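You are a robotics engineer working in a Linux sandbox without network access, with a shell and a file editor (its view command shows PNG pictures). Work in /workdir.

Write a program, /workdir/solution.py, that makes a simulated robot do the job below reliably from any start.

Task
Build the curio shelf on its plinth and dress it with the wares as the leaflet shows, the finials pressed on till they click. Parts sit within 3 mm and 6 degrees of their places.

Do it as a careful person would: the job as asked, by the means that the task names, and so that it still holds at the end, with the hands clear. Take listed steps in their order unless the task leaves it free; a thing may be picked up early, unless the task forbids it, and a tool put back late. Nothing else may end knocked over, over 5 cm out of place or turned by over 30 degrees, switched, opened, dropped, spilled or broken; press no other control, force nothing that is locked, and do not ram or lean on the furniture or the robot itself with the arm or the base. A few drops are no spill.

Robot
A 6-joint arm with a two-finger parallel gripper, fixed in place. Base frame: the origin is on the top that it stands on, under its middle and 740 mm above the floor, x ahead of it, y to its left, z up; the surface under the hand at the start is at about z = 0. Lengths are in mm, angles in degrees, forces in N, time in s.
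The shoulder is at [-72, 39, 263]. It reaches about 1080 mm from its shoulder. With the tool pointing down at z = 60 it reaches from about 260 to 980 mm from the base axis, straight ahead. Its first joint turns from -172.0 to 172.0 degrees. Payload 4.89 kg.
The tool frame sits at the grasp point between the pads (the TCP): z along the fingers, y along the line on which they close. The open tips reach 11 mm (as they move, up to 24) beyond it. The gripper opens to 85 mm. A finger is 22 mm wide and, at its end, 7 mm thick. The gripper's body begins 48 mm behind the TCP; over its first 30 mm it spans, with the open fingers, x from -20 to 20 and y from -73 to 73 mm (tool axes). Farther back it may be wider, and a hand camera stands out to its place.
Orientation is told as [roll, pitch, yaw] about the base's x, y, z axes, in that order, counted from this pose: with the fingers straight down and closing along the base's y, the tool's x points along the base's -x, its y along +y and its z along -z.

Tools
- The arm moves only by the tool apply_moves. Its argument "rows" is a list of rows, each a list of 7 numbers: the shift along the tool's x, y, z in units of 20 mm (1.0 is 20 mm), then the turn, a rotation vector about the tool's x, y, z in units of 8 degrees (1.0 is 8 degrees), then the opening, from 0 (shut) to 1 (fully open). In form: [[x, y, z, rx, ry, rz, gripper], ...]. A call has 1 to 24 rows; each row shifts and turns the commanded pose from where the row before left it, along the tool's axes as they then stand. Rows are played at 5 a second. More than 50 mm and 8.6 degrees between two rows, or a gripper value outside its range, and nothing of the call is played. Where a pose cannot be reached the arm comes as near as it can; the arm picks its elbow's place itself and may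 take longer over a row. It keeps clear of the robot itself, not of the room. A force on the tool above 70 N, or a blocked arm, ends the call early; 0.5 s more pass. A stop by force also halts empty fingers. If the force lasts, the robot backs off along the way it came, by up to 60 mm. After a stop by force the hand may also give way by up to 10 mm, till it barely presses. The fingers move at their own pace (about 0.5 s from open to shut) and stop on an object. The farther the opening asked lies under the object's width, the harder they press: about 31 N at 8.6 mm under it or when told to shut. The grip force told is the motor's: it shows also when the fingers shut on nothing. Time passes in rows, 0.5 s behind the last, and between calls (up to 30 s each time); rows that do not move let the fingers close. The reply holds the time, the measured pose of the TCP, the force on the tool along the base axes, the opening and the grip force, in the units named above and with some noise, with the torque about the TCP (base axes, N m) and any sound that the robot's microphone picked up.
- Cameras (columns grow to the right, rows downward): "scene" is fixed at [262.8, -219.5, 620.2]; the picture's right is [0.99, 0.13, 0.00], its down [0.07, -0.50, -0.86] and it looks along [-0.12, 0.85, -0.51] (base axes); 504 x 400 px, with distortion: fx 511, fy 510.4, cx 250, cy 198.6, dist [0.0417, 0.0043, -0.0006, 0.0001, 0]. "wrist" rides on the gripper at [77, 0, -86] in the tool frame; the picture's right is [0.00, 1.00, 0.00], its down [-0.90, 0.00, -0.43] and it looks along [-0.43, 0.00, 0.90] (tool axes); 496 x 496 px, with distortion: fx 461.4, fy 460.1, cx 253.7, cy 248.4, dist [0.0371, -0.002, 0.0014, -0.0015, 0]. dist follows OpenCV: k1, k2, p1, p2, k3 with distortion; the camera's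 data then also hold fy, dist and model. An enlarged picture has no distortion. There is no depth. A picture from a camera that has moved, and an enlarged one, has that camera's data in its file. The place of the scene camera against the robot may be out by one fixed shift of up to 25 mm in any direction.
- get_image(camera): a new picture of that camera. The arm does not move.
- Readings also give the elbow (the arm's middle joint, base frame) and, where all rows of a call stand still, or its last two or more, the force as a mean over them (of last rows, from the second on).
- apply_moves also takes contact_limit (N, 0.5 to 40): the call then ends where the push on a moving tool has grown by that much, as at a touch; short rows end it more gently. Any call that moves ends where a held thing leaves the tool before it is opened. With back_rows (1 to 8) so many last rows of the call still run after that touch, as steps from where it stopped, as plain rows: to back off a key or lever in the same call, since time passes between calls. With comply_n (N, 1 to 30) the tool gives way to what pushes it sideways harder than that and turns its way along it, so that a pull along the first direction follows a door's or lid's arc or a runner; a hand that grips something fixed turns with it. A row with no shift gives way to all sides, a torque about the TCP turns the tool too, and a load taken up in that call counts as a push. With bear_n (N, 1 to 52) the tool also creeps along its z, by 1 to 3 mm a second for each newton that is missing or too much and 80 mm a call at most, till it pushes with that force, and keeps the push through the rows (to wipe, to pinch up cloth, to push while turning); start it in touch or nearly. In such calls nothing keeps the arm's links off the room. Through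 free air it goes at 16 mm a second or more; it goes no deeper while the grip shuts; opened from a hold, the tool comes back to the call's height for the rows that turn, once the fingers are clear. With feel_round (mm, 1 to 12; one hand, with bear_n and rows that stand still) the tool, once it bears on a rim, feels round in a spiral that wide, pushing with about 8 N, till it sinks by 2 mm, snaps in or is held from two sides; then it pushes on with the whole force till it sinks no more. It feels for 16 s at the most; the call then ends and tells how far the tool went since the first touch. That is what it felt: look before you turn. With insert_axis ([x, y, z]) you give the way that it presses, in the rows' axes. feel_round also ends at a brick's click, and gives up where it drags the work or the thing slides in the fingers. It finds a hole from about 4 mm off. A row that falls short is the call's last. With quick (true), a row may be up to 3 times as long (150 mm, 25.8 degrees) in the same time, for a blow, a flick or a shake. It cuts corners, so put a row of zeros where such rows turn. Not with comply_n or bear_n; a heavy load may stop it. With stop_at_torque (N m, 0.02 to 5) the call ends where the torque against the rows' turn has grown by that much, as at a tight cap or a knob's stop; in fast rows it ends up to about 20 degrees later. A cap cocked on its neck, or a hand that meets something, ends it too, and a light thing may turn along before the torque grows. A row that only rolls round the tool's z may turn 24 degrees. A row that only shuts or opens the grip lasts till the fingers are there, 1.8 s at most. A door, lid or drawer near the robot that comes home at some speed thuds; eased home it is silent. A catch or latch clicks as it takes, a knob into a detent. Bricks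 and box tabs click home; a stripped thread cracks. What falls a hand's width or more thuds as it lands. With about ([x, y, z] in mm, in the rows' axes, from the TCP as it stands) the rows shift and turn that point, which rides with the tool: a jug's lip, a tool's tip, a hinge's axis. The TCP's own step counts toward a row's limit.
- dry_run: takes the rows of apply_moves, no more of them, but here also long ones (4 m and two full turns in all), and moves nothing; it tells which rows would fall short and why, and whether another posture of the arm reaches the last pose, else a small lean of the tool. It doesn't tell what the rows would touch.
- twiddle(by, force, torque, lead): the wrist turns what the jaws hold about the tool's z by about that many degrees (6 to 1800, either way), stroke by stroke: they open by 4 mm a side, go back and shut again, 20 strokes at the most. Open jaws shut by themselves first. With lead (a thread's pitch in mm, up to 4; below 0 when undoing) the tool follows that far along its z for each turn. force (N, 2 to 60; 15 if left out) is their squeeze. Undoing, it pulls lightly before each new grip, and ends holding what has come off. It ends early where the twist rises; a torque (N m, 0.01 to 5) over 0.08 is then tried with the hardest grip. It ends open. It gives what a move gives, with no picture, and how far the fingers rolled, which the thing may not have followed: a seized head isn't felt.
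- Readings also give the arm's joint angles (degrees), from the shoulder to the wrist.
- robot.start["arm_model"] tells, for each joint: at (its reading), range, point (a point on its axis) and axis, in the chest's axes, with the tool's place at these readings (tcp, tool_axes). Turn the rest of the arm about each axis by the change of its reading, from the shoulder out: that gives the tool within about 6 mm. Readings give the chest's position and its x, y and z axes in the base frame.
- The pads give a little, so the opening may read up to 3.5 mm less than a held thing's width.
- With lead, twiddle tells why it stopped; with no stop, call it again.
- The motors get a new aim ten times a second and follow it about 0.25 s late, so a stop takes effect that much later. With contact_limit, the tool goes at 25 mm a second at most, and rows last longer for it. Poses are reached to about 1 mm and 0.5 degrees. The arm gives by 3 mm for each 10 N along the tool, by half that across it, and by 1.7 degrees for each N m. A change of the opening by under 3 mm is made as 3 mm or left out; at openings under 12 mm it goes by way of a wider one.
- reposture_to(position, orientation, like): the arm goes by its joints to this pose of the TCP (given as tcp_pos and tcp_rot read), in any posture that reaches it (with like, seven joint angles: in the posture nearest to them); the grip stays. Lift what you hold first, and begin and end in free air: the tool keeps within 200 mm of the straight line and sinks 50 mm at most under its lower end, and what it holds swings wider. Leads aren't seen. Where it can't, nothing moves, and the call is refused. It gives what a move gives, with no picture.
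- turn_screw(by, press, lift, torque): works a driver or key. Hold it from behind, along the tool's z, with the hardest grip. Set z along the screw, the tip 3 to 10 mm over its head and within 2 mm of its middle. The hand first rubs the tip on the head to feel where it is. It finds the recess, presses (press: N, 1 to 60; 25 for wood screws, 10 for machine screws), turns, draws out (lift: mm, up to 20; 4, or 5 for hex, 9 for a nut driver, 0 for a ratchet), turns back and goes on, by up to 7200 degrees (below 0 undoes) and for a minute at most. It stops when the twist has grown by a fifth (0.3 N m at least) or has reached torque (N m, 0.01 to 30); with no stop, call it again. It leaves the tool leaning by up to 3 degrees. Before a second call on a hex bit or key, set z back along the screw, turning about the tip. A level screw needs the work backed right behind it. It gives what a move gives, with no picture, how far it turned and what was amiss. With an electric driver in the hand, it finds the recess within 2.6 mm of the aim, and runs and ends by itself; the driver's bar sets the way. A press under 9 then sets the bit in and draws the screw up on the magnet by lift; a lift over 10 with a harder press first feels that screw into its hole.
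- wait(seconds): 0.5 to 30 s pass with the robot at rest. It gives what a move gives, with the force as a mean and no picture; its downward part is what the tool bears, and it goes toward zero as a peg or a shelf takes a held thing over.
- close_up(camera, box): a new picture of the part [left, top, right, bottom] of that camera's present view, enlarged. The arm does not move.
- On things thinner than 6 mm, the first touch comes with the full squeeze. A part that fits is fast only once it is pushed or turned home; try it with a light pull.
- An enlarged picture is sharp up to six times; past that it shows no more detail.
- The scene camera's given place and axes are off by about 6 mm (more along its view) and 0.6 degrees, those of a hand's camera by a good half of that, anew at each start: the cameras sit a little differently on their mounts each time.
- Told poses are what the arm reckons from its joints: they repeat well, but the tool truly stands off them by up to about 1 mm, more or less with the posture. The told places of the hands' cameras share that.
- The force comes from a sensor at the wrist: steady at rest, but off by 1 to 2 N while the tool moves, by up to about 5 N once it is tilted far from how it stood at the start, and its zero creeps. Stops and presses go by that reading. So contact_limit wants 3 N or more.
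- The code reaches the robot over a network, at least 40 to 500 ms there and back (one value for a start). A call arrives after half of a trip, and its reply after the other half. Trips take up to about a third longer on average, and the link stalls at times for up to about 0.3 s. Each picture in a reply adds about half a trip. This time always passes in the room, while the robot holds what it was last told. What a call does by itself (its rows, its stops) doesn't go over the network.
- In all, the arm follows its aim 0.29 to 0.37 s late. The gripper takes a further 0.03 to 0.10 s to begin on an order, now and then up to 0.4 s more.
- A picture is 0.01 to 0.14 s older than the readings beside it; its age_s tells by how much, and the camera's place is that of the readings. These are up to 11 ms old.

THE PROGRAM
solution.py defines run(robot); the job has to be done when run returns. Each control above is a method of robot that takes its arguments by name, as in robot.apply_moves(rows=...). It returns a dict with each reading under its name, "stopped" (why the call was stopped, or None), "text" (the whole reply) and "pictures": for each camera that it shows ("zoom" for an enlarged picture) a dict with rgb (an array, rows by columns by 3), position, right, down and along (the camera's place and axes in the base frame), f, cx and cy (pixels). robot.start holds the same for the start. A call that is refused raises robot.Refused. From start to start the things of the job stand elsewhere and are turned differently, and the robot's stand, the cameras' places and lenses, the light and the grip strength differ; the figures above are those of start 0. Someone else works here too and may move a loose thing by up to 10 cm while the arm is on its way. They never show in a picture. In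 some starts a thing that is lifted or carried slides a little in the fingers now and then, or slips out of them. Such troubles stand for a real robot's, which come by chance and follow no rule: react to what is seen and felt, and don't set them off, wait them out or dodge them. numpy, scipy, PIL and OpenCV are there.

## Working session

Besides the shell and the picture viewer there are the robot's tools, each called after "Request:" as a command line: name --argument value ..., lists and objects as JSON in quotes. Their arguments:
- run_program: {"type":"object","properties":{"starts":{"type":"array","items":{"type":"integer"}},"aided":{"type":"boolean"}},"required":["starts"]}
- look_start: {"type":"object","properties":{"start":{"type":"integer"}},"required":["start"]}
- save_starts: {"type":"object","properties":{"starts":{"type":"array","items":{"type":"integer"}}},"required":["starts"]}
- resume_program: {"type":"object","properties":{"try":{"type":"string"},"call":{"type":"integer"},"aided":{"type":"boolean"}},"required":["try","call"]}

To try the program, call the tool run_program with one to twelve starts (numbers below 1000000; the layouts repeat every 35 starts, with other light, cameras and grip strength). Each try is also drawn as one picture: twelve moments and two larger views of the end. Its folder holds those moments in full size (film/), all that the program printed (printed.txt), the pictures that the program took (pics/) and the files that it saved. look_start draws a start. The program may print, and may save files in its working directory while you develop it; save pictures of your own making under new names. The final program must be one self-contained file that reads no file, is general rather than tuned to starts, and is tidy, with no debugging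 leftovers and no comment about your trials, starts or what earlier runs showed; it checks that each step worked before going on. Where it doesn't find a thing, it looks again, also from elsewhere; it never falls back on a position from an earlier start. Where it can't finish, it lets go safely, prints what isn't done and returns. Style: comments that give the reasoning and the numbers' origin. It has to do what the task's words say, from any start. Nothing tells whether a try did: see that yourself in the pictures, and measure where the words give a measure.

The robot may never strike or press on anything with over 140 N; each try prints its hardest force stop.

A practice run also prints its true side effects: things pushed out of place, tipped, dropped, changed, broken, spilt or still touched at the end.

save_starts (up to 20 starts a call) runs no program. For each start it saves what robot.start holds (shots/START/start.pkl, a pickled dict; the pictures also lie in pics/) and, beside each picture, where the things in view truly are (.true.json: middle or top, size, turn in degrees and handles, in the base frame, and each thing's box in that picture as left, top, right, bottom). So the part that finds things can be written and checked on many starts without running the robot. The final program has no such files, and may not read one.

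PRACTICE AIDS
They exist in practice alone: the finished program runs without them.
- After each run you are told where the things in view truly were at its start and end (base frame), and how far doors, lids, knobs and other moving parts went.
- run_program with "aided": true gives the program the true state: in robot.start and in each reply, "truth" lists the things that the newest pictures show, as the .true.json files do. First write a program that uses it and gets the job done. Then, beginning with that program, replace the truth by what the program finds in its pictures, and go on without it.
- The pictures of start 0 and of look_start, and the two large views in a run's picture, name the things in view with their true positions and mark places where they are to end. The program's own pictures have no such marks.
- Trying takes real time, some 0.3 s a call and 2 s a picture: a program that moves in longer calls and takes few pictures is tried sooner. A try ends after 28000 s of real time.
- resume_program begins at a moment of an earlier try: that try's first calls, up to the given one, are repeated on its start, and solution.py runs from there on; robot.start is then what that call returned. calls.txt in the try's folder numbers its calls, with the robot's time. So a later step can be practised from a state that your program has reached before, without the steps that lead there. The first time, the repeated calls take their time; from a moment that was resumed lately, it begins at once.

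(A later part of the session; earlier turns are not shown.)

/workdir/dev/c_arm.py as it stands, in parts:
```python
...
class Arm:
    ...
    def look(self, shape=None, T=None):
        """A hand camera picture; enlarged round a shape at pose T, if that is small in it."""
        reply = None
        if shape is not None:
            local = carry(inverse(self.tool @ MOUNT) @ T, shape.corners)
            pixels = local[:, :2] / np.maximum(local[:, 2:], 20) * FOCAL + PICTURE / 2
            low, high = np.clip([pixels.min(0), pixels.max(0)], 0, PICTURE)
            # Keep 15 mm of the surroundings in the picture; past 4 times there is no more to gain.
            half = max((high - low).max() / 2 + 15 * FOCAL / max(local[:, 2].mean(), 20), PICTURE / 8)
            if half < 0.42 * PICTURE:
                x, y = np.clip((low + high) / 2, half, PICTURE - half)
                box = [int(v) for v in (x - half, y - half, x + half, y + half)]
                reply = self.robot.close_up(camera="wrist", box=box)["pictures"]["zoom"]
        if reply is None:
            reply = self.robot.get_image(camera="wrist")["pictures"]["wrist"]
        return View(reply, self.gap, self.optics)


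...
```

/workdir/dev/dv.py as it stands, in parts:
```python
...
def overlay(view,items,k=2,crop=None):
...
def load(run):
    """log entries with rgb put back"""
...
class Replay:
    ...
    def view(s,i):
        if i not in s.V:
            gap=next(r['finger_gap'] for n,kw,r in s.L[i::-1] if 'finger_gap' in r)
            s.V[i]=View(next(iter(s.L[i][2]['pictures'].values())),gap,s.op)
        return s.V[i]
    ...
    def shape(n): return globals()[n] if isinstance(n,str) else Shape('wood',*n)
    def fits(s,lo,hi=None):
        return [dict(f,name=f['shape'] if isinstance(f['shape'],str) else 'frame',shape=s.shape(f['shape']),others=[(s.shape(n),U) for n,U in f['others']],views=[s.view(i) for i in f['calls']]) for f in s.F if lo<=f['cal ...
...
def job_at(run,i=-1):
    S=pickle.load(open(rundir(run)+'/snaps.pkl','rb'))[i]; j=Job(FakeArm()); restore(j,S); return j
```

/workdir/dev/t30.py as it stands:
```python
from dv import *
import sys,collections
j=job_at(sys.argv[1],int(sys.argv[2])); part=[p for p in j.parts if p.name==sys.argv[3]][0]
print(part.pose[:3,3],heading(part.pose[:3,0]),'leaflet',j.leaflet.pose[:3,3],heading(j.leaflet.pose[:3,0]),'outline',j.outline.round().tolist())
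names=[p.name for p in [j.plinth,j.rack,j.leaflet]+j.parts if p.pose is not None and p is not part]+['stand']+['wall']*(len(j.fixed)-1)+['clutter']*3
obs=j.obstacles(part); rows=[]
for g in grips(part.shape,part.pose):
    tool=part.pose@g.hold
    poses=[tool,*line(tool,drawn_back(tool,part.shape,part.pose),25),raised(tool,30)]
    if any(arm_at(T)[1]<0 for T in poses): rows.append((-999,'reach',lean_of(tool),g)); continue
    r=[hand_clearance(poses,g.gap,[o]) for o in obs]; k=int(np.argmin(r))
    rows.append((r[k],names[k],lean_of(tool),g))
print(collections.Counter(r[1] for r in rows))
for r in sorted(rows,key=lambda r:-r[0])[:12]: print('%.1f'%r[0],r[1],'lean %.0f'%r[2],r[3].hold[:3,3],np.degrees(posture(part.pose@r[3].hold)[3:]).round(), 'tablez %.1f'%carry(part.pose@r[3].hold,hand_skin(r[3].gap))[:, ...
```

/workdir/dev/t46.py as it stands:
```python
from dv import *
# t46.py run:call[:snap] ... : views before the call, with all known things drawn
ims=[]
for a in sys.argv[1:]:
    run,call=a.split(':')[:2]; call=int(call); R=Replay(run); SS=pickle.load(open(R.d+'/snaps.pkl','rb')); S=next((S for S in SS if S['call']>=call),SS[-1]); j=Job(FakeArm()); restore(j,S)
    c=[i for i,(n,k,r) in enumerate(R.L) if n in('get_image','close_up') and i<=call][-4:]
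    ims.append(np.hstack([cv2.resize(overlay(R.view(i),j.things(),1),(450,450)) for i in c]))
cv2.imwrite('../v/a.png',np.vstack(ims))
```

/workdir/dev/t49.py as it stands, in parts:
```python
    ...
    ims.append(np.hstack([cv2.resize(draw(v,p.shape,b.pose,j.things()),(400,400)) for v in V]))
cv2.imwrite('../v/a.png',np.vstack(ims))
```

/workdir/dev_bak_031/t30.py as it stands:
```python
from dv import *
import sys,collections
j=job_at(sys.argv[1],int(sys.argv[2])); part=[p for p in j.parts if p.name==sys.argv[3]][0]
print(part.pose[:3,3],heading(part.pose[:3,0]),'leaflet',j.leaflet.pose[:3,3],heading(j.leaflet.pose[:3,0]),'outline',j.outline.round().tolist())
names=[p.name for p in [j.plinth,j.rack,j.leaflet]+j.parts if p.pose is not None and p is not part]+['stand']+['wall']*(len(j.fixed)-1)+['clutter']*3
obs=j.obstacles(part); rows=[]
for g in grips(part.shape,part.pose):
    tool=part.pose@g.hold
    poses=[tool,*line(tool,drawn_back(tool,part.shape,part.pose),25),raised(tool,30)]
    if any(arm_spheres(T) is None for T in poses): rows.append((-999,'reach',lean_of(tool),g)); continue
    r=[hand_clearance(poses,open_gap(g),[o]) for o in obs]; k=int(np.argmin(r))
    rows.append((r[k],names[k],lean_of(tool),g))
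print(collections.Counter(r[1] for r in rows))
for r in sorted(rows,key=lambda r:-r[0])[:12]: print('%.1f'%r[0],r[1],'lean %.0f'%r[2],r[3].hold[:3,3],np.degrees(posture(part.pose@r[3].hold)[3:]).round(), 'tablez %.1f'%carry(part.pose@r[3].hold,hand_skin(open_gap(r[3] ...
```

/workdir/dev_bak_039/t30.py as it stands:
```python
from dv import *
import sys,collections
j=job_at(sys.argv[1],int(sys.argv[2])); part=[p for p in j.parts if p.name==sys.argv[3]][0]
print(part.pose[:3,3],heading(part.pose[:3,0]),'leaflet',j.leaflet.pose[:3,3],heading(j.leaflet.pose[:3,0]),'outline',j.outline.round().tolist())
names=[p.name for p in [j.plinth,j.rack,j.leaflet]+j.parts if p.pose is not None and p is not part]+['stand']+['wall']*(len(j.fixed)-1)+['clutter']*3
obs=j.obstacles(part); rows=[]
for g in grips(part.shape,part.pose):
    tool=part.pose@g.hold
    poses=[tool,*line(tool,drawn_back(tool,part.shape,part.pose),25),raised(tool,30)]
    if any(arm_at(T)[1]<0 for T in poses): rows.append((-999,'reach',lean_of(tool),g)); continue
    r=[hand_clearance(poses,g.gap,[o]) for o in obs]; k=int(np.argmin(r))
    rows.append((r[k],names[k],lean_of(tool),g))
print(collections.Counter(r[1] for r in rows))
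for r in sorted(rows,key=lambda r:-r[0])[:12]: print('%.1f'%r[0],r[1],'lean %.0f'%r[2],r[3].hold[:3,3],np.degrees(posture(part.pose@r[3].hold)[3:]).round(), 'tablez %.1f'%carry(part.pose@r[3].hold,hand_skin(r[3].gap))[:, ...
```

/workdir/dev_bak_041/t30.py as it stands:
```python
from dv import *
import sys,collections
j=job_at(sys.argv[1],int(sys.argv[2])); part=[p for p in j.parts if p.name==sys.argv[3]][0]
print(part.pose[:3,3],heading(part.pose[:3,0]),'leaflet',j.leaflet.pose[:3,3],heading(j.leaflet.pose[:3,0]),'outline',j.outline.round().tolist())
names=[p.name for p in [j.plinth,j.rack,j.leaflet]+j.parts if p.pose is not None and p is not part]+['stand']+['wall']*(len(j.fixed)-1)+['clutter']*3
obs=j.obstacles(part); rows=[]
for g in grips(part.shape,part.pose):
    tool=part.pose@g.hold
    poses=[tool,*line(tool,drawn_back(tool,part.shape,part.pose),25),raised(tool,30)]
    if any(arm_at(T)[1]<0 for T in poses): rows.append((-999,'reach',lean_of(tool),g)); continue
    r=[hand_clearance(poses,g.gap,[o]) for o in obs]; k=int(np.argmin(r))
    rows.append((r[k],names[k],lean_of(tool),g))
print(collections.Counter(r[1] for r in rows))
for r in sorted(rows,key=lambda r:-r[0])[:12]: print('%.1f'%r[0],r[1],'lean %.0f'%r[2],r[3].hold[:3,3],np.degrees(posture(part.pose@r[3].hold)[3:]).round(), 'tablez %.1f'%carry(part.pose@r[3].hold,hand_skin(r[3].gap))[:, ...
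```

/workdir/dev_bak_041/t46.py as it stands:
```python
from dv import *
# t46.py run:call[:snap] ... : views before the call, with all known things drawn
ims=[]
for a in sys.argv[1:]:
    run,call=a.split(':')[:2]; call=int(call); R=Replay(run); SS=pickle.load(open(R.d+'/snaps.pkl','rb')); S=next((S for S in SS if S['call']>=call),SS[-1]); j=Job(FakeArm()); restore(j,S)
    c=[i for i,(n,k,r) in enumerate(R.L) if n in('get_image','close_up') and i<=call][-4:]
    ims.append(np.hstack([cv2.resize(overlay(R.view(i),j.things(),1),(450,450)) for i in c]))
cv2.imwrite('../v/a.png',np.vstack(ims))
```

Request:
run_program --starts '[17,18,21,22,35,36]' --aided true

```text
start 17: the program ran to its end; ended at 404 s after 224 calls; force stops 0; side effects: none; picture: runs/043_start17/film.png
truly, at the start (base frame, mm): shelf plinth middle [264.0, -589.0, 11.0], turned -92.0 degrees; medium upright middle [404.0, -343.0, 48.0], turned -80.0 degrees; medium upright middle [415.0, -406.0, 48.0], turned -80.0 degrees; tallest upright middle [393.0, -280.0, 73.0], turned -80.0 degrees; short upright middle [421.0, -438.0, 38.0], turned -80.0 degrees; tall upright middle [398.0, -312.0, 63.0], turned -80.0 degrees; short upright middle [410.0, -375.0, 38.0], turned -80.0 degrees; long shelf board middle [333.0, -882.0, 5.0], turned -92.0 degrees; short shelf board middle [438.0, -806.0, 5.0], turned -88.0 degrees; top shelf board middle [426.0, -600.0, 9.0], turned -84.0 degrees; show cup middle [153.0, -246.0, 14.0], turned -31.0 degrees; show cup middle [136.0, -455.0, 14.0], turned 82.0 degrees; show cup middle [273.0, -308.0, 14.0], turned 53.0 degrees; bud vase middle [15.0, -417.0, 40.0], turned 158.0 degrees; show teapot middle [114.0, -595.0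, 25.0], turned 123.0 degrees; show teapot lid middle [135.0, -808.0, 14.0], turned 128.0 degrees
truly, at the end (base frame, mm): shelf plinth middle [264.0, -589.0, 11.0], turned -92.0 degrees; medium upright middle [267.0, -470.0, 52.0], turned 88.0 degrees; medium upright middle [264.0, -590.0, 52.0], turned -92.0 degrees; tallest upright middle [261.0, -709.0, 77.0], turned -92.0 degrees; short upright middle [421.0, -438.0, 38.0], turned -80.0 degrees; tall upright middle [398.0, -312.0, 63.0], turned -80.0 degrees; short upright middle [410.0, -375.0, 38.0], turned -80.0 degrees; long shelf board middle [333.0, -882.0, 5.0], turned -92.0 degrees; short shelf board middle [438.0, -806.0, 5.0], turned -88.0 degrees; top shelf board middle [426.0, -600.0, 9.0], turned -84.0 degrees; show cup middle [85.0, -276.0, 14.0], turned -166.0 degrees; show cup middle [136.0, -455.0, 14.0], turned 82.0 degrees; show cup middle [273.0, -308.0, 14.0], turned 53.0 degrees; bud vase middle [15.0, -417.0, 40.0], turned 158.0 degrees; show teapot middle [114.0, -595.0, 25.0], turned 123.0 degrees; show teapot lid middle [135.0, -808.0, 14.0], turned 128.0 degrees
Trying again: test drop middle medium upright.
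Trying again: test drop tallest upright.
Trying again: test drop red cup.
Stopping: there is no way to take the red cup.
Not in place: red cup, vase, long board, tall upright, white cup, lower short upright, short board, upper short upright, blue cup, top board, left finial, right finial, teapot, lid.
calls 225 real 303 cpu 84

start 18: the program ran to its end; ended at 1124 s after 682 calls; force stops 0; side effects: none; picture: runs/043_start18/film.png
truly, at the start (base frame, mm): shelf plinth middle [146.0, -458.0, 11.0], turned -1.0 degrees; medium upright middle [409.0, -295.0, 48.0], turned -74.0 degrees; medium upright middle [426.0, -357.0, 48.0], turned -74.0 degrees; tallest upright middle [391.0, -234.0, 73.0], turned -74.0 degrees; short upright middle [435.0, -388.0, 38.0], turned -74.0 degrees; tall upright middle [400.0, -265.0, 63.0], turned -74.0 degrees; short upright middle [417.0, -326.0, 38.0], turned -74.0 degrees; long shelf board middle [257.0, -826.0, 5.0], turned 97.0 degrees; short shelf board middle [376.0, -809.0, 5.0], turned -125.0 degrees; top shelf board middle [368.0, -563.0, 9.0], turned -90.0 degrees; show cup middle [279.0, -235.0, 14.0], turned -142.0 degrees; show cup middle [141.0, -267.0, 14.0], turned 105.0 degrees; show cup middle [126.0, -350.0, 14.0], turned -107.0 degrees; bud vase middle [291.0, -322.0, 40.0], turned 111.0 degrees; show teapot middle [81.0, -753.0, 25.0], turned -22.0 degrees; show teapot lid middle [372.0, -924.0, 14.0], turned -173.0 degrees
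truly, at the end (base frame, mm): shelf plinth middle [146.0, -458.0, 11.0], turned -1.0 degrees; medium upright middle [26.0, -456.0, 52.0], turned -1.0 degrees; medium upright middle [145.0, -458.0, 52.0], turned 179.0 degrees; tallest upright middle [265.0, -461.0, 77.0], turned -1.0 degrees; short upright middle [197.0, -459.0, 162.0], turned -1.0 degrees; tall upright middle [53.0, -456.0, 137.0], turned 179.0 degrees; short upright middle [169.0, -458.0, 112.0], turned 179.0 degrees; long shelf board middle [97.0, -457.0, 87.0], turned -1.0 degrees; short shelf board middle [218.0, -459.0, 137.0], turned -1.0 degrees; top shelf board middle [124.0, -457.0, 191.0], turned -1.0 degrees; show cup middle [86.0, -457.0, 33.0], turned -79.0 degrees; show cup middle [101.0, -458.0, 103.0], turned -177.0 degrees; show cup middle [232.0, -460.0, 153.0], turned -166.0 degrees; bud vase middle [208.0, -459.0, 59.0], turned 172.0 degrees; show teapot middle [81.0, -753.0, 25.0], turned -22.0 degrees; show teapot lid middle [372.0, -924.0, 14.0], turned -173.0 degrees
Trying again: the fingers met something on their way to the red cup.
Trying again: test drop long board.
Trying again: test drop upper short upright.
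Trying again: test drop blue cup.
Trying again: test drop top board.
Trying again: test drop left finial.
Stopping: there is no way to take the left finial.
Not in place: left finial, right finial, teapot, lid.
calls 683 real 731 cpu 194

start 21: the program ran to its end; ended at 2270 s after 1502 calls; force stops 0; side effects: none; picture: runs/043_start21/film.png
truly, at the start (base frame, mm): shelf plinth middle [393.0, -250.0, 11.0], turned -6.0 degrees; medium upright middle [449.0, 123.0, 48.0], turned -41.0 degrees; medium upright middle [498.0, 81.0, 48.0], turned -41.0 degrees; tallest upright middle [401.0, 164.0, 73.0], turned -41.0 degrees; short upright middle [522.0, 60.0, 38.0], turned -41.0 degrees; tall upright middle [425.0, 143.0, 63.0], turned -41.0 degrees; short upright middle [474.0, 102.0, 38.0], turned -41.0 degrees; long shelf board middle [751.0, -280.0, 5.0], turned -42.0 degrees; short shelf board middle [912.0, -250.0, 5.0], turned 123.0 degrees; top shelf board middle [645.0, -56.0, 9.0], turned -48.0 degrees; show cup middle [308.0, -27.0, 14.0], turned 14.0 degrees; show cup middle [311.0, 110.0, 14.0], turned -114.0 degrees; show cup middle [609.0, -225.0, 14.0], turned 143.0 degrees; bud vase middle [476.0, -86.0, 40.0], turned -72.0 degrees; show teapot middle [671.0, -361.0, 25.0], turned -109.0 degrees; show teapot lid middle [771.0, -477.0, 14.0], turned -15.0 degrees
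truly, at the end (base frame, mm): shelf plinth middle [393.0, -250.0, 11.0], turned -6.0 degrees; medium upright middle [274.0, -239.0, 52.0], turned -6.0 degrees; medium upright middle [393.0, -251.0, 52.0], turned -6.0 degrees; tallest upright middle [513.0, -262.0, 77.0], turned -5.0 degrees; short upright middle [445.0, -257.0, 162.0], turned -5.0 degrees; tall upright middle [303.0, -243.0, 137.0], turned -6.0 degrees; long shelf board middle [346.0, -246.0, 87.0], turned -6.0 degrees; short shelf board middle [466.0, -258.0, 137.0], turned -5.0 degrees; top shelf board middle [374.0, -250.0, 191.0], turned -6.0 degrees; show cup middle [351.0, -247.0, 103.0], turned -140.0 degrees; show cup middle [482.0, -260.0, 153.0], turned -3.0 degrees; show teapot middle [369.0, -249.0, 214.0], turned -6.0 degrees; show teapot lid middle [377.0, -251.0, 243.0], turned 80.0 degrees; brass finial middle [285.0, -241.0, 204.0], turned 60.0 degrees; brass finial middle [464.0, -259.0, 204.0], turned 124.0 degrees; sample caddy middle [117.0, 152.0, 25.0], turned -45.0 degrees
Trying again: test drop left medium upright.
Trying again: test drop middle medium upright.
Trying again: test drop vase.
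Trying again: the long board isn't where it was.
Trying again: test drop left finial.
Trying again: test drop lid.
Trying again: the lid doesn't seem to sit well.
Trying again: the fingers didn't close on the lid as they should.
Trying again: the fingers didn't close on the lid as they should.
Trying again: the fingers didn't close on the lid as they should.
Trying again: the lid slipped out of the fingers.
Stopping: the lid is not to be seen.
Not in place: lid.
calls 1503 real 1399 cpu 362

start 22: the program ran to its end; ended at 1664 s after 999 calls; force stops 0; side effects: none; picture: runs/043_start22/film.png
truly, at the start (base frame, mm): shelf plinth middle [249.0, -610.0, 11.0], turned -92.0 degrees; medium upright middle [386.0, -338.0, 48.0], turned -93.0 degrees; medium upright middle [384.0, -402.0, 48.0], turned -93.0 degrees; tallest upright middle [389.0, -274.0, 73.0], turned -93.0 degrees; short upright middle [382.0, -434.0, 38.0], turned -93.0 degrees; tall upright middle [388.0, -306.0, 63.0], turned -93.0 degrees; short upright middle [385.0, -370.0, 38.0], turned -93.0 degrees; long shelf board middle [327.0, -864.0, 5.0], turned -86.0 degrees; short shelf board middle [450.0, -800.0, 5.0], turned -90.0 degrees; top shelf board middle [399.0, -601.0, 9.0], turned 105.0 degrees; show cup middle [252.0, -328.0, 14.0], turned -90.0 degrees; show cup middle [56.0, -417.0, 14.0], turned 146.0 degrees; show cup middle [492.0, -288.0, 14.0], turned 62.0 degrees; bud vase middle [207.0, -417.0, 40.0], turned 82.0 degrees; show teapot middle [211.0, -896.0, 25.0], turned -127.0 degrees; show teapot lid middle [150.0, -570.0, 14.0], turned -155.0 degrees
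truly, at the end (base frame, mm): shelf plinth middle [249.0, -610.0, 11.0], turned -92.0 degrees; medium upright middle [253.0, -490.0, 52.0], turned 88.0 degrees; medium upright middle [249.0, -610.0, 52.0], turned 88.0 degrees; tallest upright middle [246.0, -730.0, 77.0], turned 89.0 degrees; short upright middle [383.0, -434.0, 38.0], turned -92.0 degrees; tall upright middle [389.0, -236.0, 17.0], turned 88.0 degrees; short upright middle [385.0, -377.0, 39.0], turned -92.0 degrees; long shelf board middle [250.0, -562.0, 87.0], turned -92.0 degrees; short shelf board middle [450.0, -800.0, 5.0], turned -90.0 degrees; top shelf board middle [399.0, -601.0, 9.0], turned 105.0 degrees; show cup middle [251.0, -551.0, 33.0], turned -87.0 degrees; show cup middle [56.0, -417.0, 14.0], turned 146.0 degrees; show cup middle [492.0, -288.0, 14.0], turned 62.0 degrees; bud vase middle [248.0, -673.0, 59.0], turned 99.0 degrees; show teapot middle [211.0, -896.0, 25.0], turned -127.0 degrees; show teapot lid middle [150.0, -570.0, 14.0], turned -155.0 degrees
Trying again: test drop middle medium upright.
Trying again: test drop tallest upright.
Trying again: the tallest upright isn't where it was.
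Trying again: the tallest upright has slid too far in the fingers.
Trying again: there is no place to put down the tallest upright.
Trying again: the tallest upright isn't where it was.
Trying again: test drop red cup.
Stopping: the tall upright is not to be seen.
Not in place: tall upright, white cup, lower short upright, short board, upper short upright, blue cup, top board, left finial, right finial, teapot, lid.
calls 1000 real 1023 cpu 342

start 35: the program ran to its end; ended at 1885 s after 995 calls; force stops 0; side effects: none; picture: runs/043_start35/film.png
truly, at the start (base frame, mm): shelf plinth middle [241.0, 595.0, 11.0], turned 47.0 degrees; medium upright middle [-28.0, 507.0, 48.0], turned 56.0 degrees; medium upright middle [8.0, 560.0, 48.0], turned 56.0 degrees; tallest upright middle [-64.0, 454.0, 73.0], turned 56.0 degrees; short upright middle [25.0, 587.0, 38.0], turned 56.0 degrees; tall upright middle [-46.0, 480.0, 63.0], turned 56.0 degrees; short upright middle [-10.0, 533.0, 38.0], turned 56.0 degrees; long shelf board middle [415.0, 858.0, 5.0], turned -127.0 degrees; short shelf board middle [262.0, 869.0, 5.0], turned 47.0 degrees; top shelf board middle [108.0, 731.0, 9.0], turned 46.0 degrees; show cup middle [-202.0, 488.0, 14.0], turned -48.0 degrees; show cup middle [-120.0, 569.0, 14.0], turned -108.0 degrees; show cup middle [127.0, 413.0, 14.0], turned 82.0 degrees; bud vase middle [344.0, 562.0, 40.0], turned 63.0 degrees; show teapot middle [522.0, 727.0, 25.0], turned -107.0 degrees; show teapot lid middle [479.0, 804.0, 14.0], turned -39.0 degrees
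truly, at the end (base frame, mm): shelf plinth middle [241.0, 595.0, 11.0], turned 47.0 degrees; medium upright middle [160.0, 507.0, 52.0], turned -133.0 degrees; medium upright middle [241.0, 595.0, 52.0], turned 48.0 degrees; tallest upright middle [323.0, 683.0, 77.0], turned 48.0 degrees; short upright middle [26.0, 587.0, 38.0], turned 56.0 degrees; tall upright middle [178.0, 528.0, 137.0], turned 47.0 degrees; short upright middle [-26.0, 510.0, 23.0], turned -158.0 degrees; long shelf board middle [208.0, 560.0, 87.0], turned 47.0 degrees; short shelf board middle [262.0, 869.0, 5.0], turned 47.0 degrees; top shelf board middle [108.0, 731.0, 9.0], turned 46.0 degrees; show cup middle [211.0, 563.0, 103.0], turned -16.0 degrees; show cup middle [127.0, 413.0, 14.0], turned 82.0 degrees; bud vase middle [284.0, 641.0, 59.0], turned 59.0 degrees; show teapot middle [522.0, 727.0, 25.0], turned -107.0 degrees; show teapot lid middle [479.0, 804.0, 14.0], turned -39.0 degrees; brass finial middle [131.0, 649.0, 8.0], turned -67.0 degrees
Trying again: test drop middle medium upright.
Trying again: test drop tallest upright.
Trying again: test drop vase.
Trying again: test drop long board.
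Trying again: the long board doesn't seem to sit well.
Trying again: test drop tall upright.
Trying again: test drop white cup.
Trying again: test drop lower short upright.
Stopping: the lower short upright is not to be seen.
Not in place: lower short upright, short board, upper short upright, blue cup, top board, left finial, right finial, teapot, lid.
calls 996 real 1052 cpu 301

start 36: the program ran to its end; ended at 834 s after 414 calls; force stops 0; side effects: none; picture: runs/043_start36/film.png
truly, at the start (base frame, mm): shelf plinth middle [63.0, -612.0, 11.0], turned 173.0 degrees; medium upright middle [416.0, -305.0, 48.0], turned -103.0 degrees; medium upright middle [402.0, -368.0, 48.0], turned -103.0 degrees; tallest upright middle [430.0, -243.0, 73.0], turned -103.0 degrees; short upright middle [395.0, -399.0, 38.0], turned -103.0 degrees; tall upright middle [423.0, -274.0, 63.0], turned -103.0 degrees; short upright middle [409.0, -337.0, 38.0], turned -103.0 degrees; long shelf board middle [382.0, -828.0, 5.0], turned -86.0 degrees; short shelf board middle [517.0, -883.0, 5.0], turned -32.0 degrees; top shelf board middle [417.0, -597.0, 9.0], turned -97.0 degrees; show cup middle [251.0, -466.0, 14.0], turned -96.0 degrees; show cup middle [269.0, -363.0, 14.0], turned 163.0 degrees; show cup middle [34.0, -464.0, 14.0], turned -30.0 degrees; bud vase middle [303.0, -248.0, 40.0], turned 119.0 degrees; show teapot middle [230.0, -784.0, 25.0], turned 157.0 degrees; show teapot lid middle [307.0, -695.0, 14.0], turned 132.0 degrees
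truly, at the end (base frame, mm): shelf plinth middle [63.0, -612.0, 11.0], turned 173.0 degrees; medium upright middle [183.0, -626.0, 52.0], turned 174.0 degrees; medium upright middle [63.0, -612.0, 52.0], turned -7.0 degrees; tallest upright middle [-56.0, -599.0, 77.0], turned -6.0 degrees; short upright middle [395.0, -399.0, 38.0], turned -103.0 degrees; tall upright middle [423.0, -274.0, 63.0], turned -103.0 degrees; short upright middle [409.0, -337.0, 38.0], turned -103.0 degrees; long shelf board middle [382.0, -828.0, 5.0], turned -86.0 degrees; short shelf board middle [517.0, -883.0, 5.0], turned -32.0 degrees; top shelf board middle [417.0, -597.0, 9.0], turned -97.0 degrees; show cup middle [123.0, -619.0, 33.0], turned -42.0 degrees; show cup middle [135.0, -372.0, 14.0], turned 103.0 degrees; show cup middle [34.0, -464.0, 14.0], turned -30.0 degrees; bud vase middle [-22.0, -526.0, 22.0], turned 138.0 degrees; show teapot middle [230.0, -784.0, 25.0], turned 157.0 degrees; show teapot lid middle [307.0, -695.0, 14.0], turned 132.0 degrees
Trying again: test drop left medium upright.
Trying again: test drop middle medium upright.
Trying again: test drop tallest upright.
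Trying again: there is no clear way for the arm.
Trying again: test drop vase.
Stopping: there is no way to take the vase.
Not in place: vase, long board, tall upright, white cup, lower short upright, short board, upper short upright, blue cup, top board, left finial, right finial, teapot, lid.
calls 415 real 504 cpu 139
```

```bash
cd /workdir/dev; export OMP_NUM_THREADS=1; for s in 17 18 36; do grep "DROP\|FOUND\|UPSET" ../runs/043_start$s/trace.txt | tail -3| cut -c1-150; done; python3 t30.py 043_start17 -1 "red cup" | head -5|cut -c1-200;  python3 t30.py 043_start18 -1 "left finial" | head -6|cut -c1-200;  python3 t30.py 043_start36 -1 "vase" | head -6|cut -c1-200; python3 t46.py 043_start17:222 043_start18:680 043_start36:412
```

```text
[183] FOUND tallest upright [ 261.7  -708.86   77.41] [0. 0. 1.] 0.91
[197] DROP (test) red cup [ 170.   -326.11  129.61]
[222] FOUND red cup [ 269.28 -155.51   20.68] [-0.28  0.18 -0.94] 0.70
[606] FOUND top board [ 367.07 -563.25    9.  ] [ 0. -0.  1.] 0.90
[655] DROP (test) left finial [ 238.95 -656.33   44.75]
[680] FOUND left finial [ 239.01 -655.67   11.5 ] [-0.  0. -1.] 0.83
[219] FOUND tallest upright [ 338.56 -332.37    5.  ] [1. 0. 0.] 0.96
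[386] DROP (test) vase [   2.6  -604.49   99.56]
[411] FOUND vase [ -21.12 -525.29   22.81] [-0.21  0.96  0.19] 0.89
[ 264.74 -156.51   33.88] 158.46529732302272 leaflet [ 493.51 -580.92    0.01] -90.07507806141925 outline [[-123.0, -1023.0], [673.0, -1031.0], [685.0, 87.0], [-112.0, 95.0]]
Counter({'reach': 80, 'clutter': 52})
0.0 clutter lean 24 [-2.8   1.78 10.09] [ 13. 111. -57.] tablez 4.3
0.0 clutter lean 24 [-2.8   1.78 10.09] [ 13. 111. -57.] tablez 2.7
0.0 clutter lean 36 [-4.3   2.73 10.97] [ 24. 118. -47.] tablez 4.0
[ 239.01 -655.67   23.  ] 151.3991335844742 leaflet [ 498.09 -600.31    0.01] -88.4684349254585 outline [[-120.0, -1030.0], [680.0, -1030.0], [680.0, 100.0], [-120.0, 100.0]]
Counter({'top board': 640, 'plinth': 260, 'reach': 146, 'teapot': 54, 'tall upright': 32, 'short board': 22, 'blue cup': 20, 'upper short upright': 10, 'lower short upright': 4})
25.0 plinth lean 12 [ 0.    1.73 -4.24] [  10.   84. -150.] tablez 2.3
25.0 plinth lean 12 [ 0.    1.73 -4.24] [  10.   84. -150.] tablez 1.7
25.0 plinth lean 24 [ 0.   -2.3  -4.88] [  21.   79. -154.] tablez 2.2
25.0 plinth lean 24 [ 0.   -2.3  -4.88] [  21.   79. -154.] tablez 1.7
[ -56.49 -543.41   14.98] 114.75373105522135 leaflet [ 489.87 -563.19    0.05] -91.55321010843504 outline [[-110.0, 100.0], [-110.0, -1030.0], [690.0, -1030.0], [690.0, 100.0]]
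Counter({'reach': 56, 'plinth': 56, 'wall': 20})
1.5 plinth lean 12 [-0.05  0.23 55.22] [-9. 98. 44.] tablez 4.2
1.5 plinth lean 12 [-0.05  0.23 55.22] [  -9.   98. -136.] tablez 4.2
0.3 plinth lean 24 [ 0.29 -1.34 55.1 ] [-16. 108.  46.] tablez 1.7
0.3 plinth lean 24 [ 0.29 -1.34 55.1 ] [ -16.  108. -134.] tablez 1.7
```

View /workdir/v/a.png

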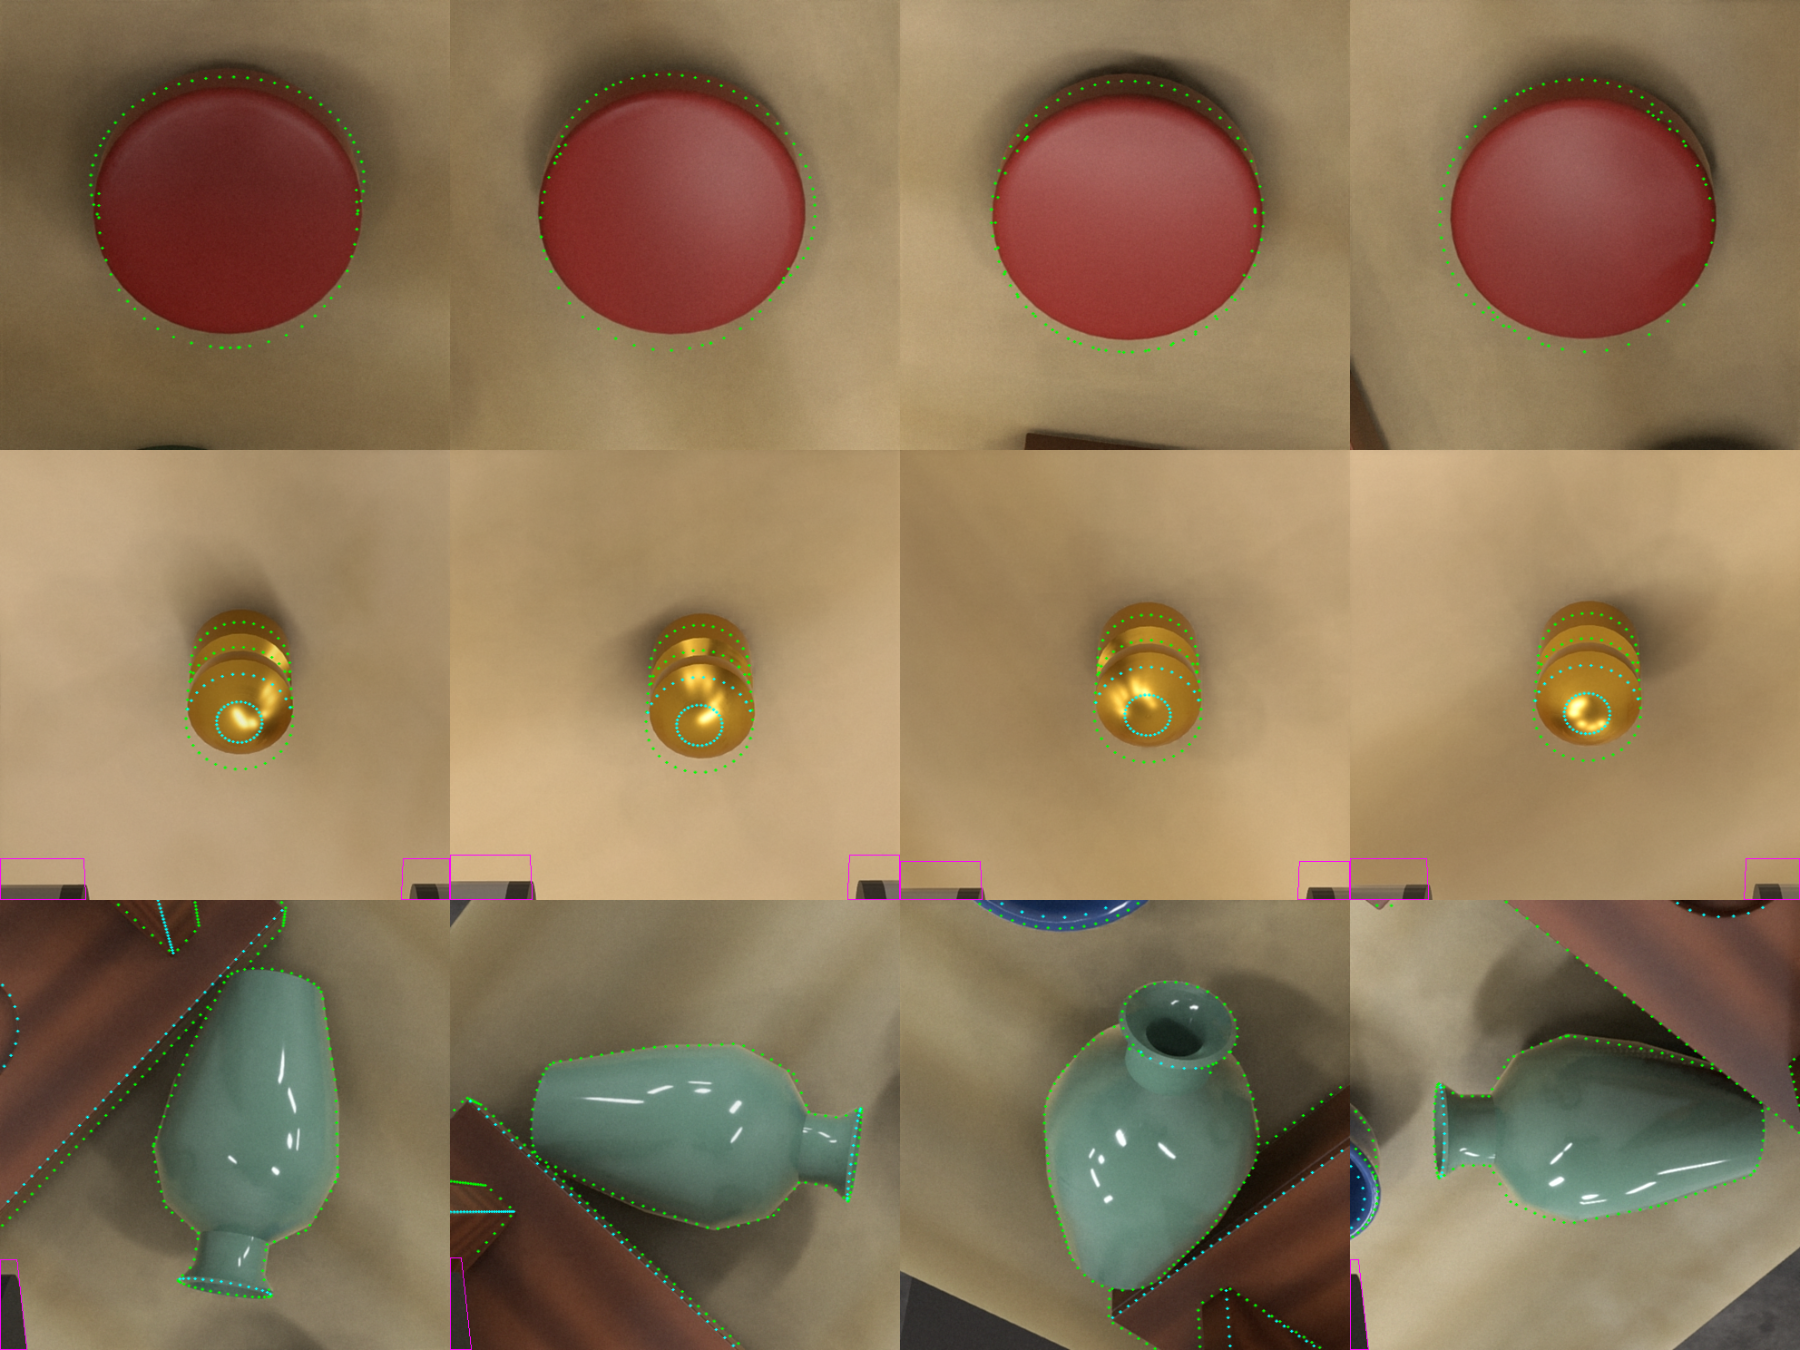

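```bash
cd /workdir/dev; export OMP_NUM_THREADS=1; grep -A400 "DROP (test) lid" ../runs/043_start21/trace.txt | grep "DROP\|FOUND\|UPSET\|==\|TROUBLE\| gap\|placed\|near\|down" | cut -c1-150 | head -40; echo; grep -A700 "DROP (test) tallest" ../runs/043_start22/trace.txt | grep "DROP\|FOUND\|UPSET\|==\|TROUBLE\|near" | cut -c1-150 | head -40; echo;  grep -A40 "DROP (test) lower" ../runs/043_start35/trace.txt | cut -c1-150 | head -14
```

```text
[847] DROP (test) lid [ 772.87 -475.27   86.41]
[847] TROUBLE test drop lid
[860] near lid [ 772.81 -475.31   99.91] 4
[873] FOUND lid [ 774.42 -476.5    13.5 ] [0. 0. 1.] 0.79
[873] == lid put_home [ 774.42 -476.5     0.  ] [ 374.1  -248.68  229.82] [-11.  94.  20.] [-12.  89.  -3.]
[881]  gap 12.90 10 [0.38 0.08 0.1 ]
[902]  down -0.49 [-0.69  1.55  0.65  0.06 -0.07 -0.  ] [0.33 0.15 2.31] 12
[905]  placed [ 2.47 -0.58  1.58 -0.59 -5.2   0.  ] 0.72 1.0 130.79
[905] TROUBLE the lid doesn't seem to sit well
[918] near lid [ 375.26 -249.    244.94] 4
[942] FOUND lid [ 377.39 -248.16  250.31] [-0.09 -0.    1.  ] 0.87
[942] == lid put_home [ 376.12 -248.11  236.87] [ 374.06 -248.44  229.92] [ 0. 94.  1.] [-3. 90. -3.]
[949]  gap 0.00 10 [0.61 1.13 9.58]
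[950] TROUBLE the fingers didn't close on the lid as they should
[951] == lid put_home [ 373.53 -246.07  236.37] [ 374.06 -248.44  229.92] [ 4. 94. 41.] [ 0. 90. -2.]
[958]  gap 0.00 10 [0.79 0.97 8.44]
[959] TROUBLE the fingers didn't close on the lid as they should
[960] == lid put_home [ 374.52 -244.86  236.2 ] [ 374.06 -248.44  229.92] [ -1.  91. -42.] [-5. 90. -3.]
[967]  gap 0.00 10 [ 0.06  1.31 10.3 ]
[968] TROUBLE the fingers didn't close on the lid as they should
[969] == lid put_home [ 372.26 -247.75  236.18] [ 374.06 -248.44  229.92] [ 4. 91. 78.] [ 4. 90. -2.]
[976]  gap 12.40 10 [0.68 0.25 0.65]
[996]  down 6.13 [ 0.97 -0.28 -5.48  0.19  0.07  0.05] [0.12 0.19 4.11] 11
[1014]  down 3.88 [ 0.99  0.87 -4.01  0.09  0.09  0.05] [-0.36  0.32  3.42] 12
[1032]  down 4.06 [ 0.03  0.33 -4.08  0.09 -0.25  0.05] [0.3  0.09 3.54] 12
[1034] DROP lid stopped in row 5: the held thing left the tool; the commanded pose is now the measured one 0.00 [ 375.91 -246.26  243.15]
[1034] TROUBLE the lid slipped out of the fingers
[1047] near lid [ 375.91 -246.22  256.65] 4
[1146] near lid [102.58 236.91  13.5 ] 4
[1197] near lid [158.02 291.49  13.5 ] 4
[1241] near lid [135.9  270.83  13.5 ] 4
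[1254] near lid [ 375.91 -246.22  256.65] 4
[1355] near lid [154.12 289.3   13.5 ] 4
[1383] near lid [102.82 235.94  13.5 ] 4

[208] DROP (test) tallest upright [ 393.26 -348.85  171.8 ]
[208] TROUBLE test drop tallest upright
[221] near tallest upright [ 392.9  -349.13  226.8 ] 4
[245] FOUND tallest upright [ 389.06 -319.14   77.58] [-0.2  -0.02  0.98] 0.55
[245] UPSET tall upright
[257] near tall upright [ 388.74 -304.77   63.  ] 4
[348] near tall upright [386.18  12.6   45.02] 4
[384] near tall upright [386.09  50.21  45.  ] 4
[408] near tall upright [386.02  73.25  45.01] 4
[432] == tallest upright put_home [ 388.42 -307.94   23.73] [ 247.05 -729.39   21.32] [11. 85. 29.] [ 0. 90.  6.]
[436] TROUBLE the tallest upright isn't where it was
[449] near tallest upright [ 389.06 -319.14   77.58] 4
[461] FOUND tallest upright [ 390.43 -312.28   79.48] [-0.32  0.    0.95] 0.86
[461] == tallest upright put_home [ 391.24 -294.71   27.37] [ 247.05 -729.39   21.32] [  -0.   90. -149.] [19. 88.  5.]
[475] TROUBLE the tallest upright has slid too far in the fingers
[478] TROUBLE there is no place to put down the tallest upright
[514] near tallest upright [ 390.01 -273.47   72.61] 4
[604] near tallest upright [ 407.2  -249.54   55.  ] 4
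[616] FOUND tallest upright [ 389.5  -247.92   32.02] [0.89 0.   0.46] 0.51
[616] == tallest upright put_home [ 392.89 -199.06    6.99] [ 246.97 -729.38   21.41] [42. 73. 18.] [-18.  92.   6.]
[620] TROUBLE the tallest upright isn't where it was
[633] near tallest upright [ 389.5  -247.92   32.02] 4
[645] FOUND tallest upright [ 385.92 -323.42   46.66] [0.92 0.   0.39] 0.80
[645] == tallest upright put_home [ 389.39 -273.     24.98] [ 246.97 -729.38   21.41] [34. 76. 20.] [-31.  93.   6.]
[679] == red cup put_home [ 253.18 -327.23   -0.33] [ 251.1  -548.75   18.49] [ 0. 90.  9.] [ 0. 90. -3.]
[690] DROP (test) red cup [ 251.1  -549.3    71.02]
[690] TROUBLE test drop red cup
[703] near red cup [ 251.06 -549.32   85.02] 4
[715] FOUND red cup [ 251.71 -550.53   32.06] [ 0. -0.  1.] 0.97
[715] UPSET lower short upright
[727] near lower short upright [ 386.09 -368.71   38.  ] 4
[739] FOUND lower short upright [ 391.71 -210.77   10.97] [-0.97  0.01  0.25] 0.50
[743] == vase put_home [ 207.17 -415.99    0.16] [ 248.21 -670.72   18.42] [-0. 90. 10.] [ 0. 90. -4.]
[771] == long board put_home [ 328.16 -862.74   -0.54] [ 251.18 -561.14   81.72] [-0. 90.  5.] [ 0. 90.  7.]
[815] near tall upright [ 388.74 -304.77   63.  ] 4
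[903] near tall upright [234.01 -11.7   45.02] 3
[937] near tall upright [246.5  -11.54  45.01] 3
[973] near tall upright [386.28  12.93  45.01] 4

[608] DROP (test) lower short upright [ 16.05 546.98 223.13]
[608] TROUBLE test drop lower short upright
[621] near lower short upright [ 16.33 547.03 243.13] 4
[621]   anyhow [ -7.05 530.33  36.65] [-0.01  0.04  1.  ] 0.30 0.57150805 1021.32 0.02 -8.86
[621]   anyhow [ -6.53 535.73  48.22] [-0.07  0.01  1.  ] 0.28 0.39014855 1100.09 0.00 2.53
[621]   anyhow [-139.07  375.11   27.77] [0.49 0.   0.87] 0.56 0.9737919 893.65 0.00 1.74
[621]   anyhow [-128.48  377.37   35.09] [ 0.5  -0.38  0.78] 0.54 0.96392035 916.90 0.00 6.14
[621]   anyhow [-134.81  372.33   23.85] [ 0.59 -0.26  0.76] 0.59 0.9949375 1036.50 0.00 -3.16
[621]   anyhow [-130.68  373.55   30.01] [-0.21 -0.01  0.98] 0.40 0.9586875 1054.21 0.00 2.25
[621]   anyhow [-128.98  376.61   32.78] [-0.5  -0.44  0.74] 0.49 0.96256584 919.62 0.00 2.51
[621]   anyhow [-137.22  377.46   31.7 ] [ 0.46 -0.19  0.87] 0.52 0.95773757 774.45 0.00 3.38
[621]   anyhow [-135.49  374.37   30.8 ] [0.47 0.11 0.88] 0.53 0.9621021 891.09 0.00 3.30
[621]   anyhow [-134.15  378.63   35.41] [ 0.33 -0.06  0.94] 0.47 0.95148665 1068.38 0.00 7.38
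[621]   anyhow [-148.84  361.74   17.42] [ 0.96 -0.13  0.25] 0.50 0.8786325 1029.29 0.00 3.89
```

```bash
cd /workdir/dev; export OMP_NUM_THREADS=1; cat > t51.py <<'EOF'
from dv import *
# t51.py run:call,call,... : these pictures (the last one at or before each call), with all known things drawn
rows=[]
for a in sys.argv[1:]:
    run,calls=a.split(':'); R=Replay(run); SS=pickle.load(open(R.d+'/snaps.pkl','rb')); ims=[]
    for call in map(int,calls.split(',')):
        c=[i for i,(n,k,r) in enumerate(R.L) if n in('get_image','close_up') and i<=call][-1]; v=R.view(c)
        F=[f for f in R.fits(c) if len(f['views'])==1]
        im=overlay(v,[(F[-1]['shape'],F[-1]['T'])]+F[-1]['others'],1) if F else v.rgb[...,::-1].copy()
        im=cv2.resize(im,(380,380)); cv2.putText(im,str(c),(5,20),0,.6,(0,255,255),2); ims.append(im)
    rows.append(np.hstack(ims))
w=max(r.shape[1] for r in rows); cv2.imwrite('../v/a.png',np.vstack([np.pad(r,((0,0),(0,w-r.shape[1]),(0,0))) for r in rows]))
EOF
python3 t51.py 043_start21:880,884,905,948,1047 043_start22:215,221,436,461,645 043_start35:612,615,618,621; sed -n '/^\[873\] ==/,/^\[905\] TROUBLE/p' ../runs/043_start21/trace.txt | cut -c1-130; python3 - <<'EOF'
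import pickle
L=pickle.load(open('/workdir/runs/043_start21/log.pkl','rb')); last=None
for i,(n,k,r) in enumerate(L[840:1100],840):
    for t in r.get('truth') or []:
        if 'teapot' in t['name']:
            s=(t['name'],t['centre'],t['tilt'])
            if not hasattr(pickle,'D'): pickle.D={}
            if pickle.D.get(t['name'])!=s: print(i,s); pickle.D[t['name']]=s
EOF
```

```text
[873] == lid put_home [ 774.42 -476.5     0.  ] [ 374.1  -248.68  229.82] [-11.  94.  20.] [-12.  89.  -3.]
[877]  refit lid [ 0.26  0.83  0.29  0.02 -0.02  0.01] 0.90 1.0 144.36
[880]  refit lid [ 0.13 -0.07  0.05 -0.02 -0.03 -0.03] 0.97 1.0 111.06
[880]  at grip [-0.13 -0.44 -0.8  -0.13  0.15 -0.2 ]
[881]  gap 12.90 10 [0.38 0.08 0.1 ]
[883]  held [-0.1   0.08 -0.11  0.03 -0.1   0.  ] 1.00 0.99981105 91.65
[887]  held [-0.22 -0.14 -0.13 -0.11  0.11 -0.  ] 0.88 0.99308693 86.52
[887]  shelf [-0.06  0.44  0.04  0.02 -0.01  0.16] 0.76 0.9912336 1692.10
[887]  bearer [-0.01 -0.    0.08  0.01 -0.   -0.08] 0.80 0.9867817 372.26
[887]  miss [-0.6   0.34 16.24  0.29  0.14  0.  ]
[889]  held [-0.06  0.12 -0.04  0.01 -0.02  0.01] 0.92 0.99601483 91.57
[889]  shelf [ 0.45 -0.05  0.13  0.03 -0.01  0.09] 0.73 0.9851755 1658.89
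[889]  bearer [-0.07  0.14 -0.02 -0.01 -0.01 -0.15] 0.85 0.9983764 326.35
[889]  miss [-0.11  0.05 -0.17 -0.05 -0.03 -0.  ]
[893]   feel 9.21 [-2.39  0.08 -8.91] [ 0.09  0.6  -0.04]
[895]   feel 6.51 [-2.08  0.27 -6.21] [-0.32  0.63  0.72]
[897]   feel 4.51 [-1.45  0.29 -4.3 ] [-0.48  0.3   0.6 ]
[900]   feel 0.21 [-0.86  1.41 -0.03] [-0.45  0.51  0.18]
[902]   feel -0.49 [-0.69  1.55  0.65] [-0.54  0.36 -2.25]
[902]  down -0.49 [-0.69  1.55  0.65  0.06 -0.07 -0.  ] [0.33 0.15 2.31] 12
[905]  shelf [-0.17  0.05 -0.14  0.02 -0.   -0.06] 0.73 0.9811306 1773.18
[905]  bearer [-0.11 -0.   -0.01 -0.01 -0.01 -0.04] 0.77 1.0 380.51
[905]  placed [ 2.47 -0.58  1.58 -0.59 -5.2   0.  ] 0.72 1.0 130.79
[905] TROUBLE the lid doesn't seem to sit well
840 ('show teapot', [367.0, -249.0, 214.0], 0)
840 ('show teapot lid', [771.0, -477.0, 14.0], 0)
843 ('show teapot lid', [772.0, -477.0, 14.0], 1)
844 ('show teapot lid', [772.0, -477.0, 44.0], 1)
846 ('show teapot lid', [772.0, -476.0, 44.0], 1)
847 ('show teapot lid', [774.0, -478.0, 14.0], 0)
881 ('show teapot lid', [774.0, -477.0, 14.0], 0)
882 ('show teapot lid', [774.0, -477.0, 44.0], 0)
885 ('show teapot lid', [536.0, -378.0, 442.0], 0)
886 ('show teapot lid', [373.0, -249.0, 271.0], 0)
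888 ('show teapot lid', [373.0, -249.0, 255.0], 0)
890 ('show teapot lid', [374.0, -250.0, 255.0], 0)
892 ('show teapot lid', [374.0, -250.0, 254.0], 0)
893 ('show teapot lid', [374.0, -250.0, 253.0], 0)
894 ('show teapot lid', [374.0, -250.0, 251.0], 0)
895 ('show teapot lid', [374.0, -250.0, 250.0], 0)
896 ('show teapot lid', [374.0, -250.0, 249.0], 0)
897 ('show teapot lid', [374.0, -250.0, 248.0], 0)
898 ('show teapot lid', [374.0, -250.0, 247.0], 0)
899 ('show teapot lid', [375.0, -250.0, 245.0], 0)
900 ('show teapot lid', [375.0, -250.0, 244.0], 0)
901 ('show teapot lid', [375.0, -250.0, 243.0], 0)
950 ('show teapot', [363.0, -252.0, 216.0], 10)
950 ('show teapot lid', [367.0, -256.0, 246.0], 13)
951 ('show teapot', [367.0, -249.0, 214.0], 0)
951 ('show teapot lid', [375.0, -249.0, 243.0], 0)
959 ('show teapot', [363.0, -248.0, 216.0], 10)
959 ('show teapot lid', [365.0, -248.0, 246.0], 15)
960 ('show teapot', [367.0, -249.0, 214.0], 0)
960 ('show teapot lid', [375.0, -250.0, 243.0], 0)
967 ('show teapot', [368.0, -249.0, 214.0], 0)
967 ('show teapot lid', [376.0, -250.0, 243.0], 1)
968 ('show teapot', [367.0, -254.0, 217.0], 11)
968 ('show teapot lid', [373.0, -259.0, 246.0], 13)
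969 ('show teapot', [367.0, -249.0, 214.0], 0)
969 ('show teapot lid', [374.0, -249.0, 243.0], 0)
976 ('show teapot lid', [375.0, -250.0, 243.0], 1)
977 ('show teapot lid', [374.0, -250.0, 274.0], 1)
979 ('show teapot lid', [374.0, -250.0, 273.0], 1)
980 ('show teapot lid', [375.0, -252.0, 266.0], 3)
982 ('show teapot lid', [376.0, -251.0, 249.0], 3)
984 ('show teapot lid', [375.0, -252.0, 249.0], 3)
986 ('show teapot lid', [375.0, -252.0, 248.0], 4)
987 ('show teapot lid', [375.0, -252.0, 247.0], 4)
988 ('show teapot lid', [375.0, -252.0, 246.0], 4)
989 ('show teapot lid', [375.0, -252.0, 245.0], 4)
990 ('show teapot lid', [375.0, -252.0, 244.0], 3)
991 ('show teapot', [368.0, -249.0, 214.0], 1)
996 ('show teapot', [368.0, -249.0, 214.0], 0)
996 ('show teapot lid', [375.0, -252.0, 244.0], 1)
997 ('show teapot lid', [375.0, -252.0, 252.0], 2)
999 ('show teapot lid', [376.0, -252.0, 251.0], 2)
1003 ('show teapot lid', [375.0, -252.0, 249.0], 2)
1004 ('show teapot', [368.0, -249.0, 214.0], 1)
1004 ('show teapot lid', [375.0, -252.0, 248.0], 2)
1005 ('show teapot', [368.0, -250.0, 214.0], 1)
1005 ('show teapot lid', [375.0, -252.0, 247.0], 2)
1006 ('show teapot lid', [375.0, -252.0, 246.0], 2)
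1007 ('show teapot lid', [375.0, -252.0, 245.0], 2)
1008 ('show teapot lid', [376.0, -252.0, 244.0], 2)
1009 ('show teapot', [368.0, -250.0, 214.0], 0)
1009 ('show teapot lid', [376.0, -251.0, 243.0], 2)
1012 ('show teapot', [368.0, -249.0, 214.0], 0)
1015 ('show teapot lid', [376.0, -251.0, 252.0], 2)
1017 ('show teapot lid', [376.0, -253.0, 251.0], 2)
1019 ('show teapot lid', [376.0, -251.0, 251.0], 2)
1021 ('show teapot lid', [376.0, -251.0, 249.0], 2)
1022 ('show teapot lid', [376.0, -251.0, 248.0], 2)
1023 ('show teapot', [368.0, -250.0, 214.0], 0)
1023 ('show teapot lid', [376.0, -251.0, 247.0], 2)
1024 ('show teapot', [368.0, -249.0, 214.0], 0)
1024 ('show teapot lid', [376.0, -251.0, 246.0], 2)
1025 ('show teapot lid', [376.0, -251.0, 244.0], 2)
1026 ('show teapot', [369.0, -249.0, 214.0], 0)
1026 ('show teapot lid', [377.0, -250.0, 244.0], 2)
1027 ('show teapot lid', [377.0, -250.0, 243.0], 2)
1029 ('show teapot lid', [377.0, -250.0, 243.0], 1)
1033 ('show teapot lid', [377.0, -251.0, 243.0], 0)
```

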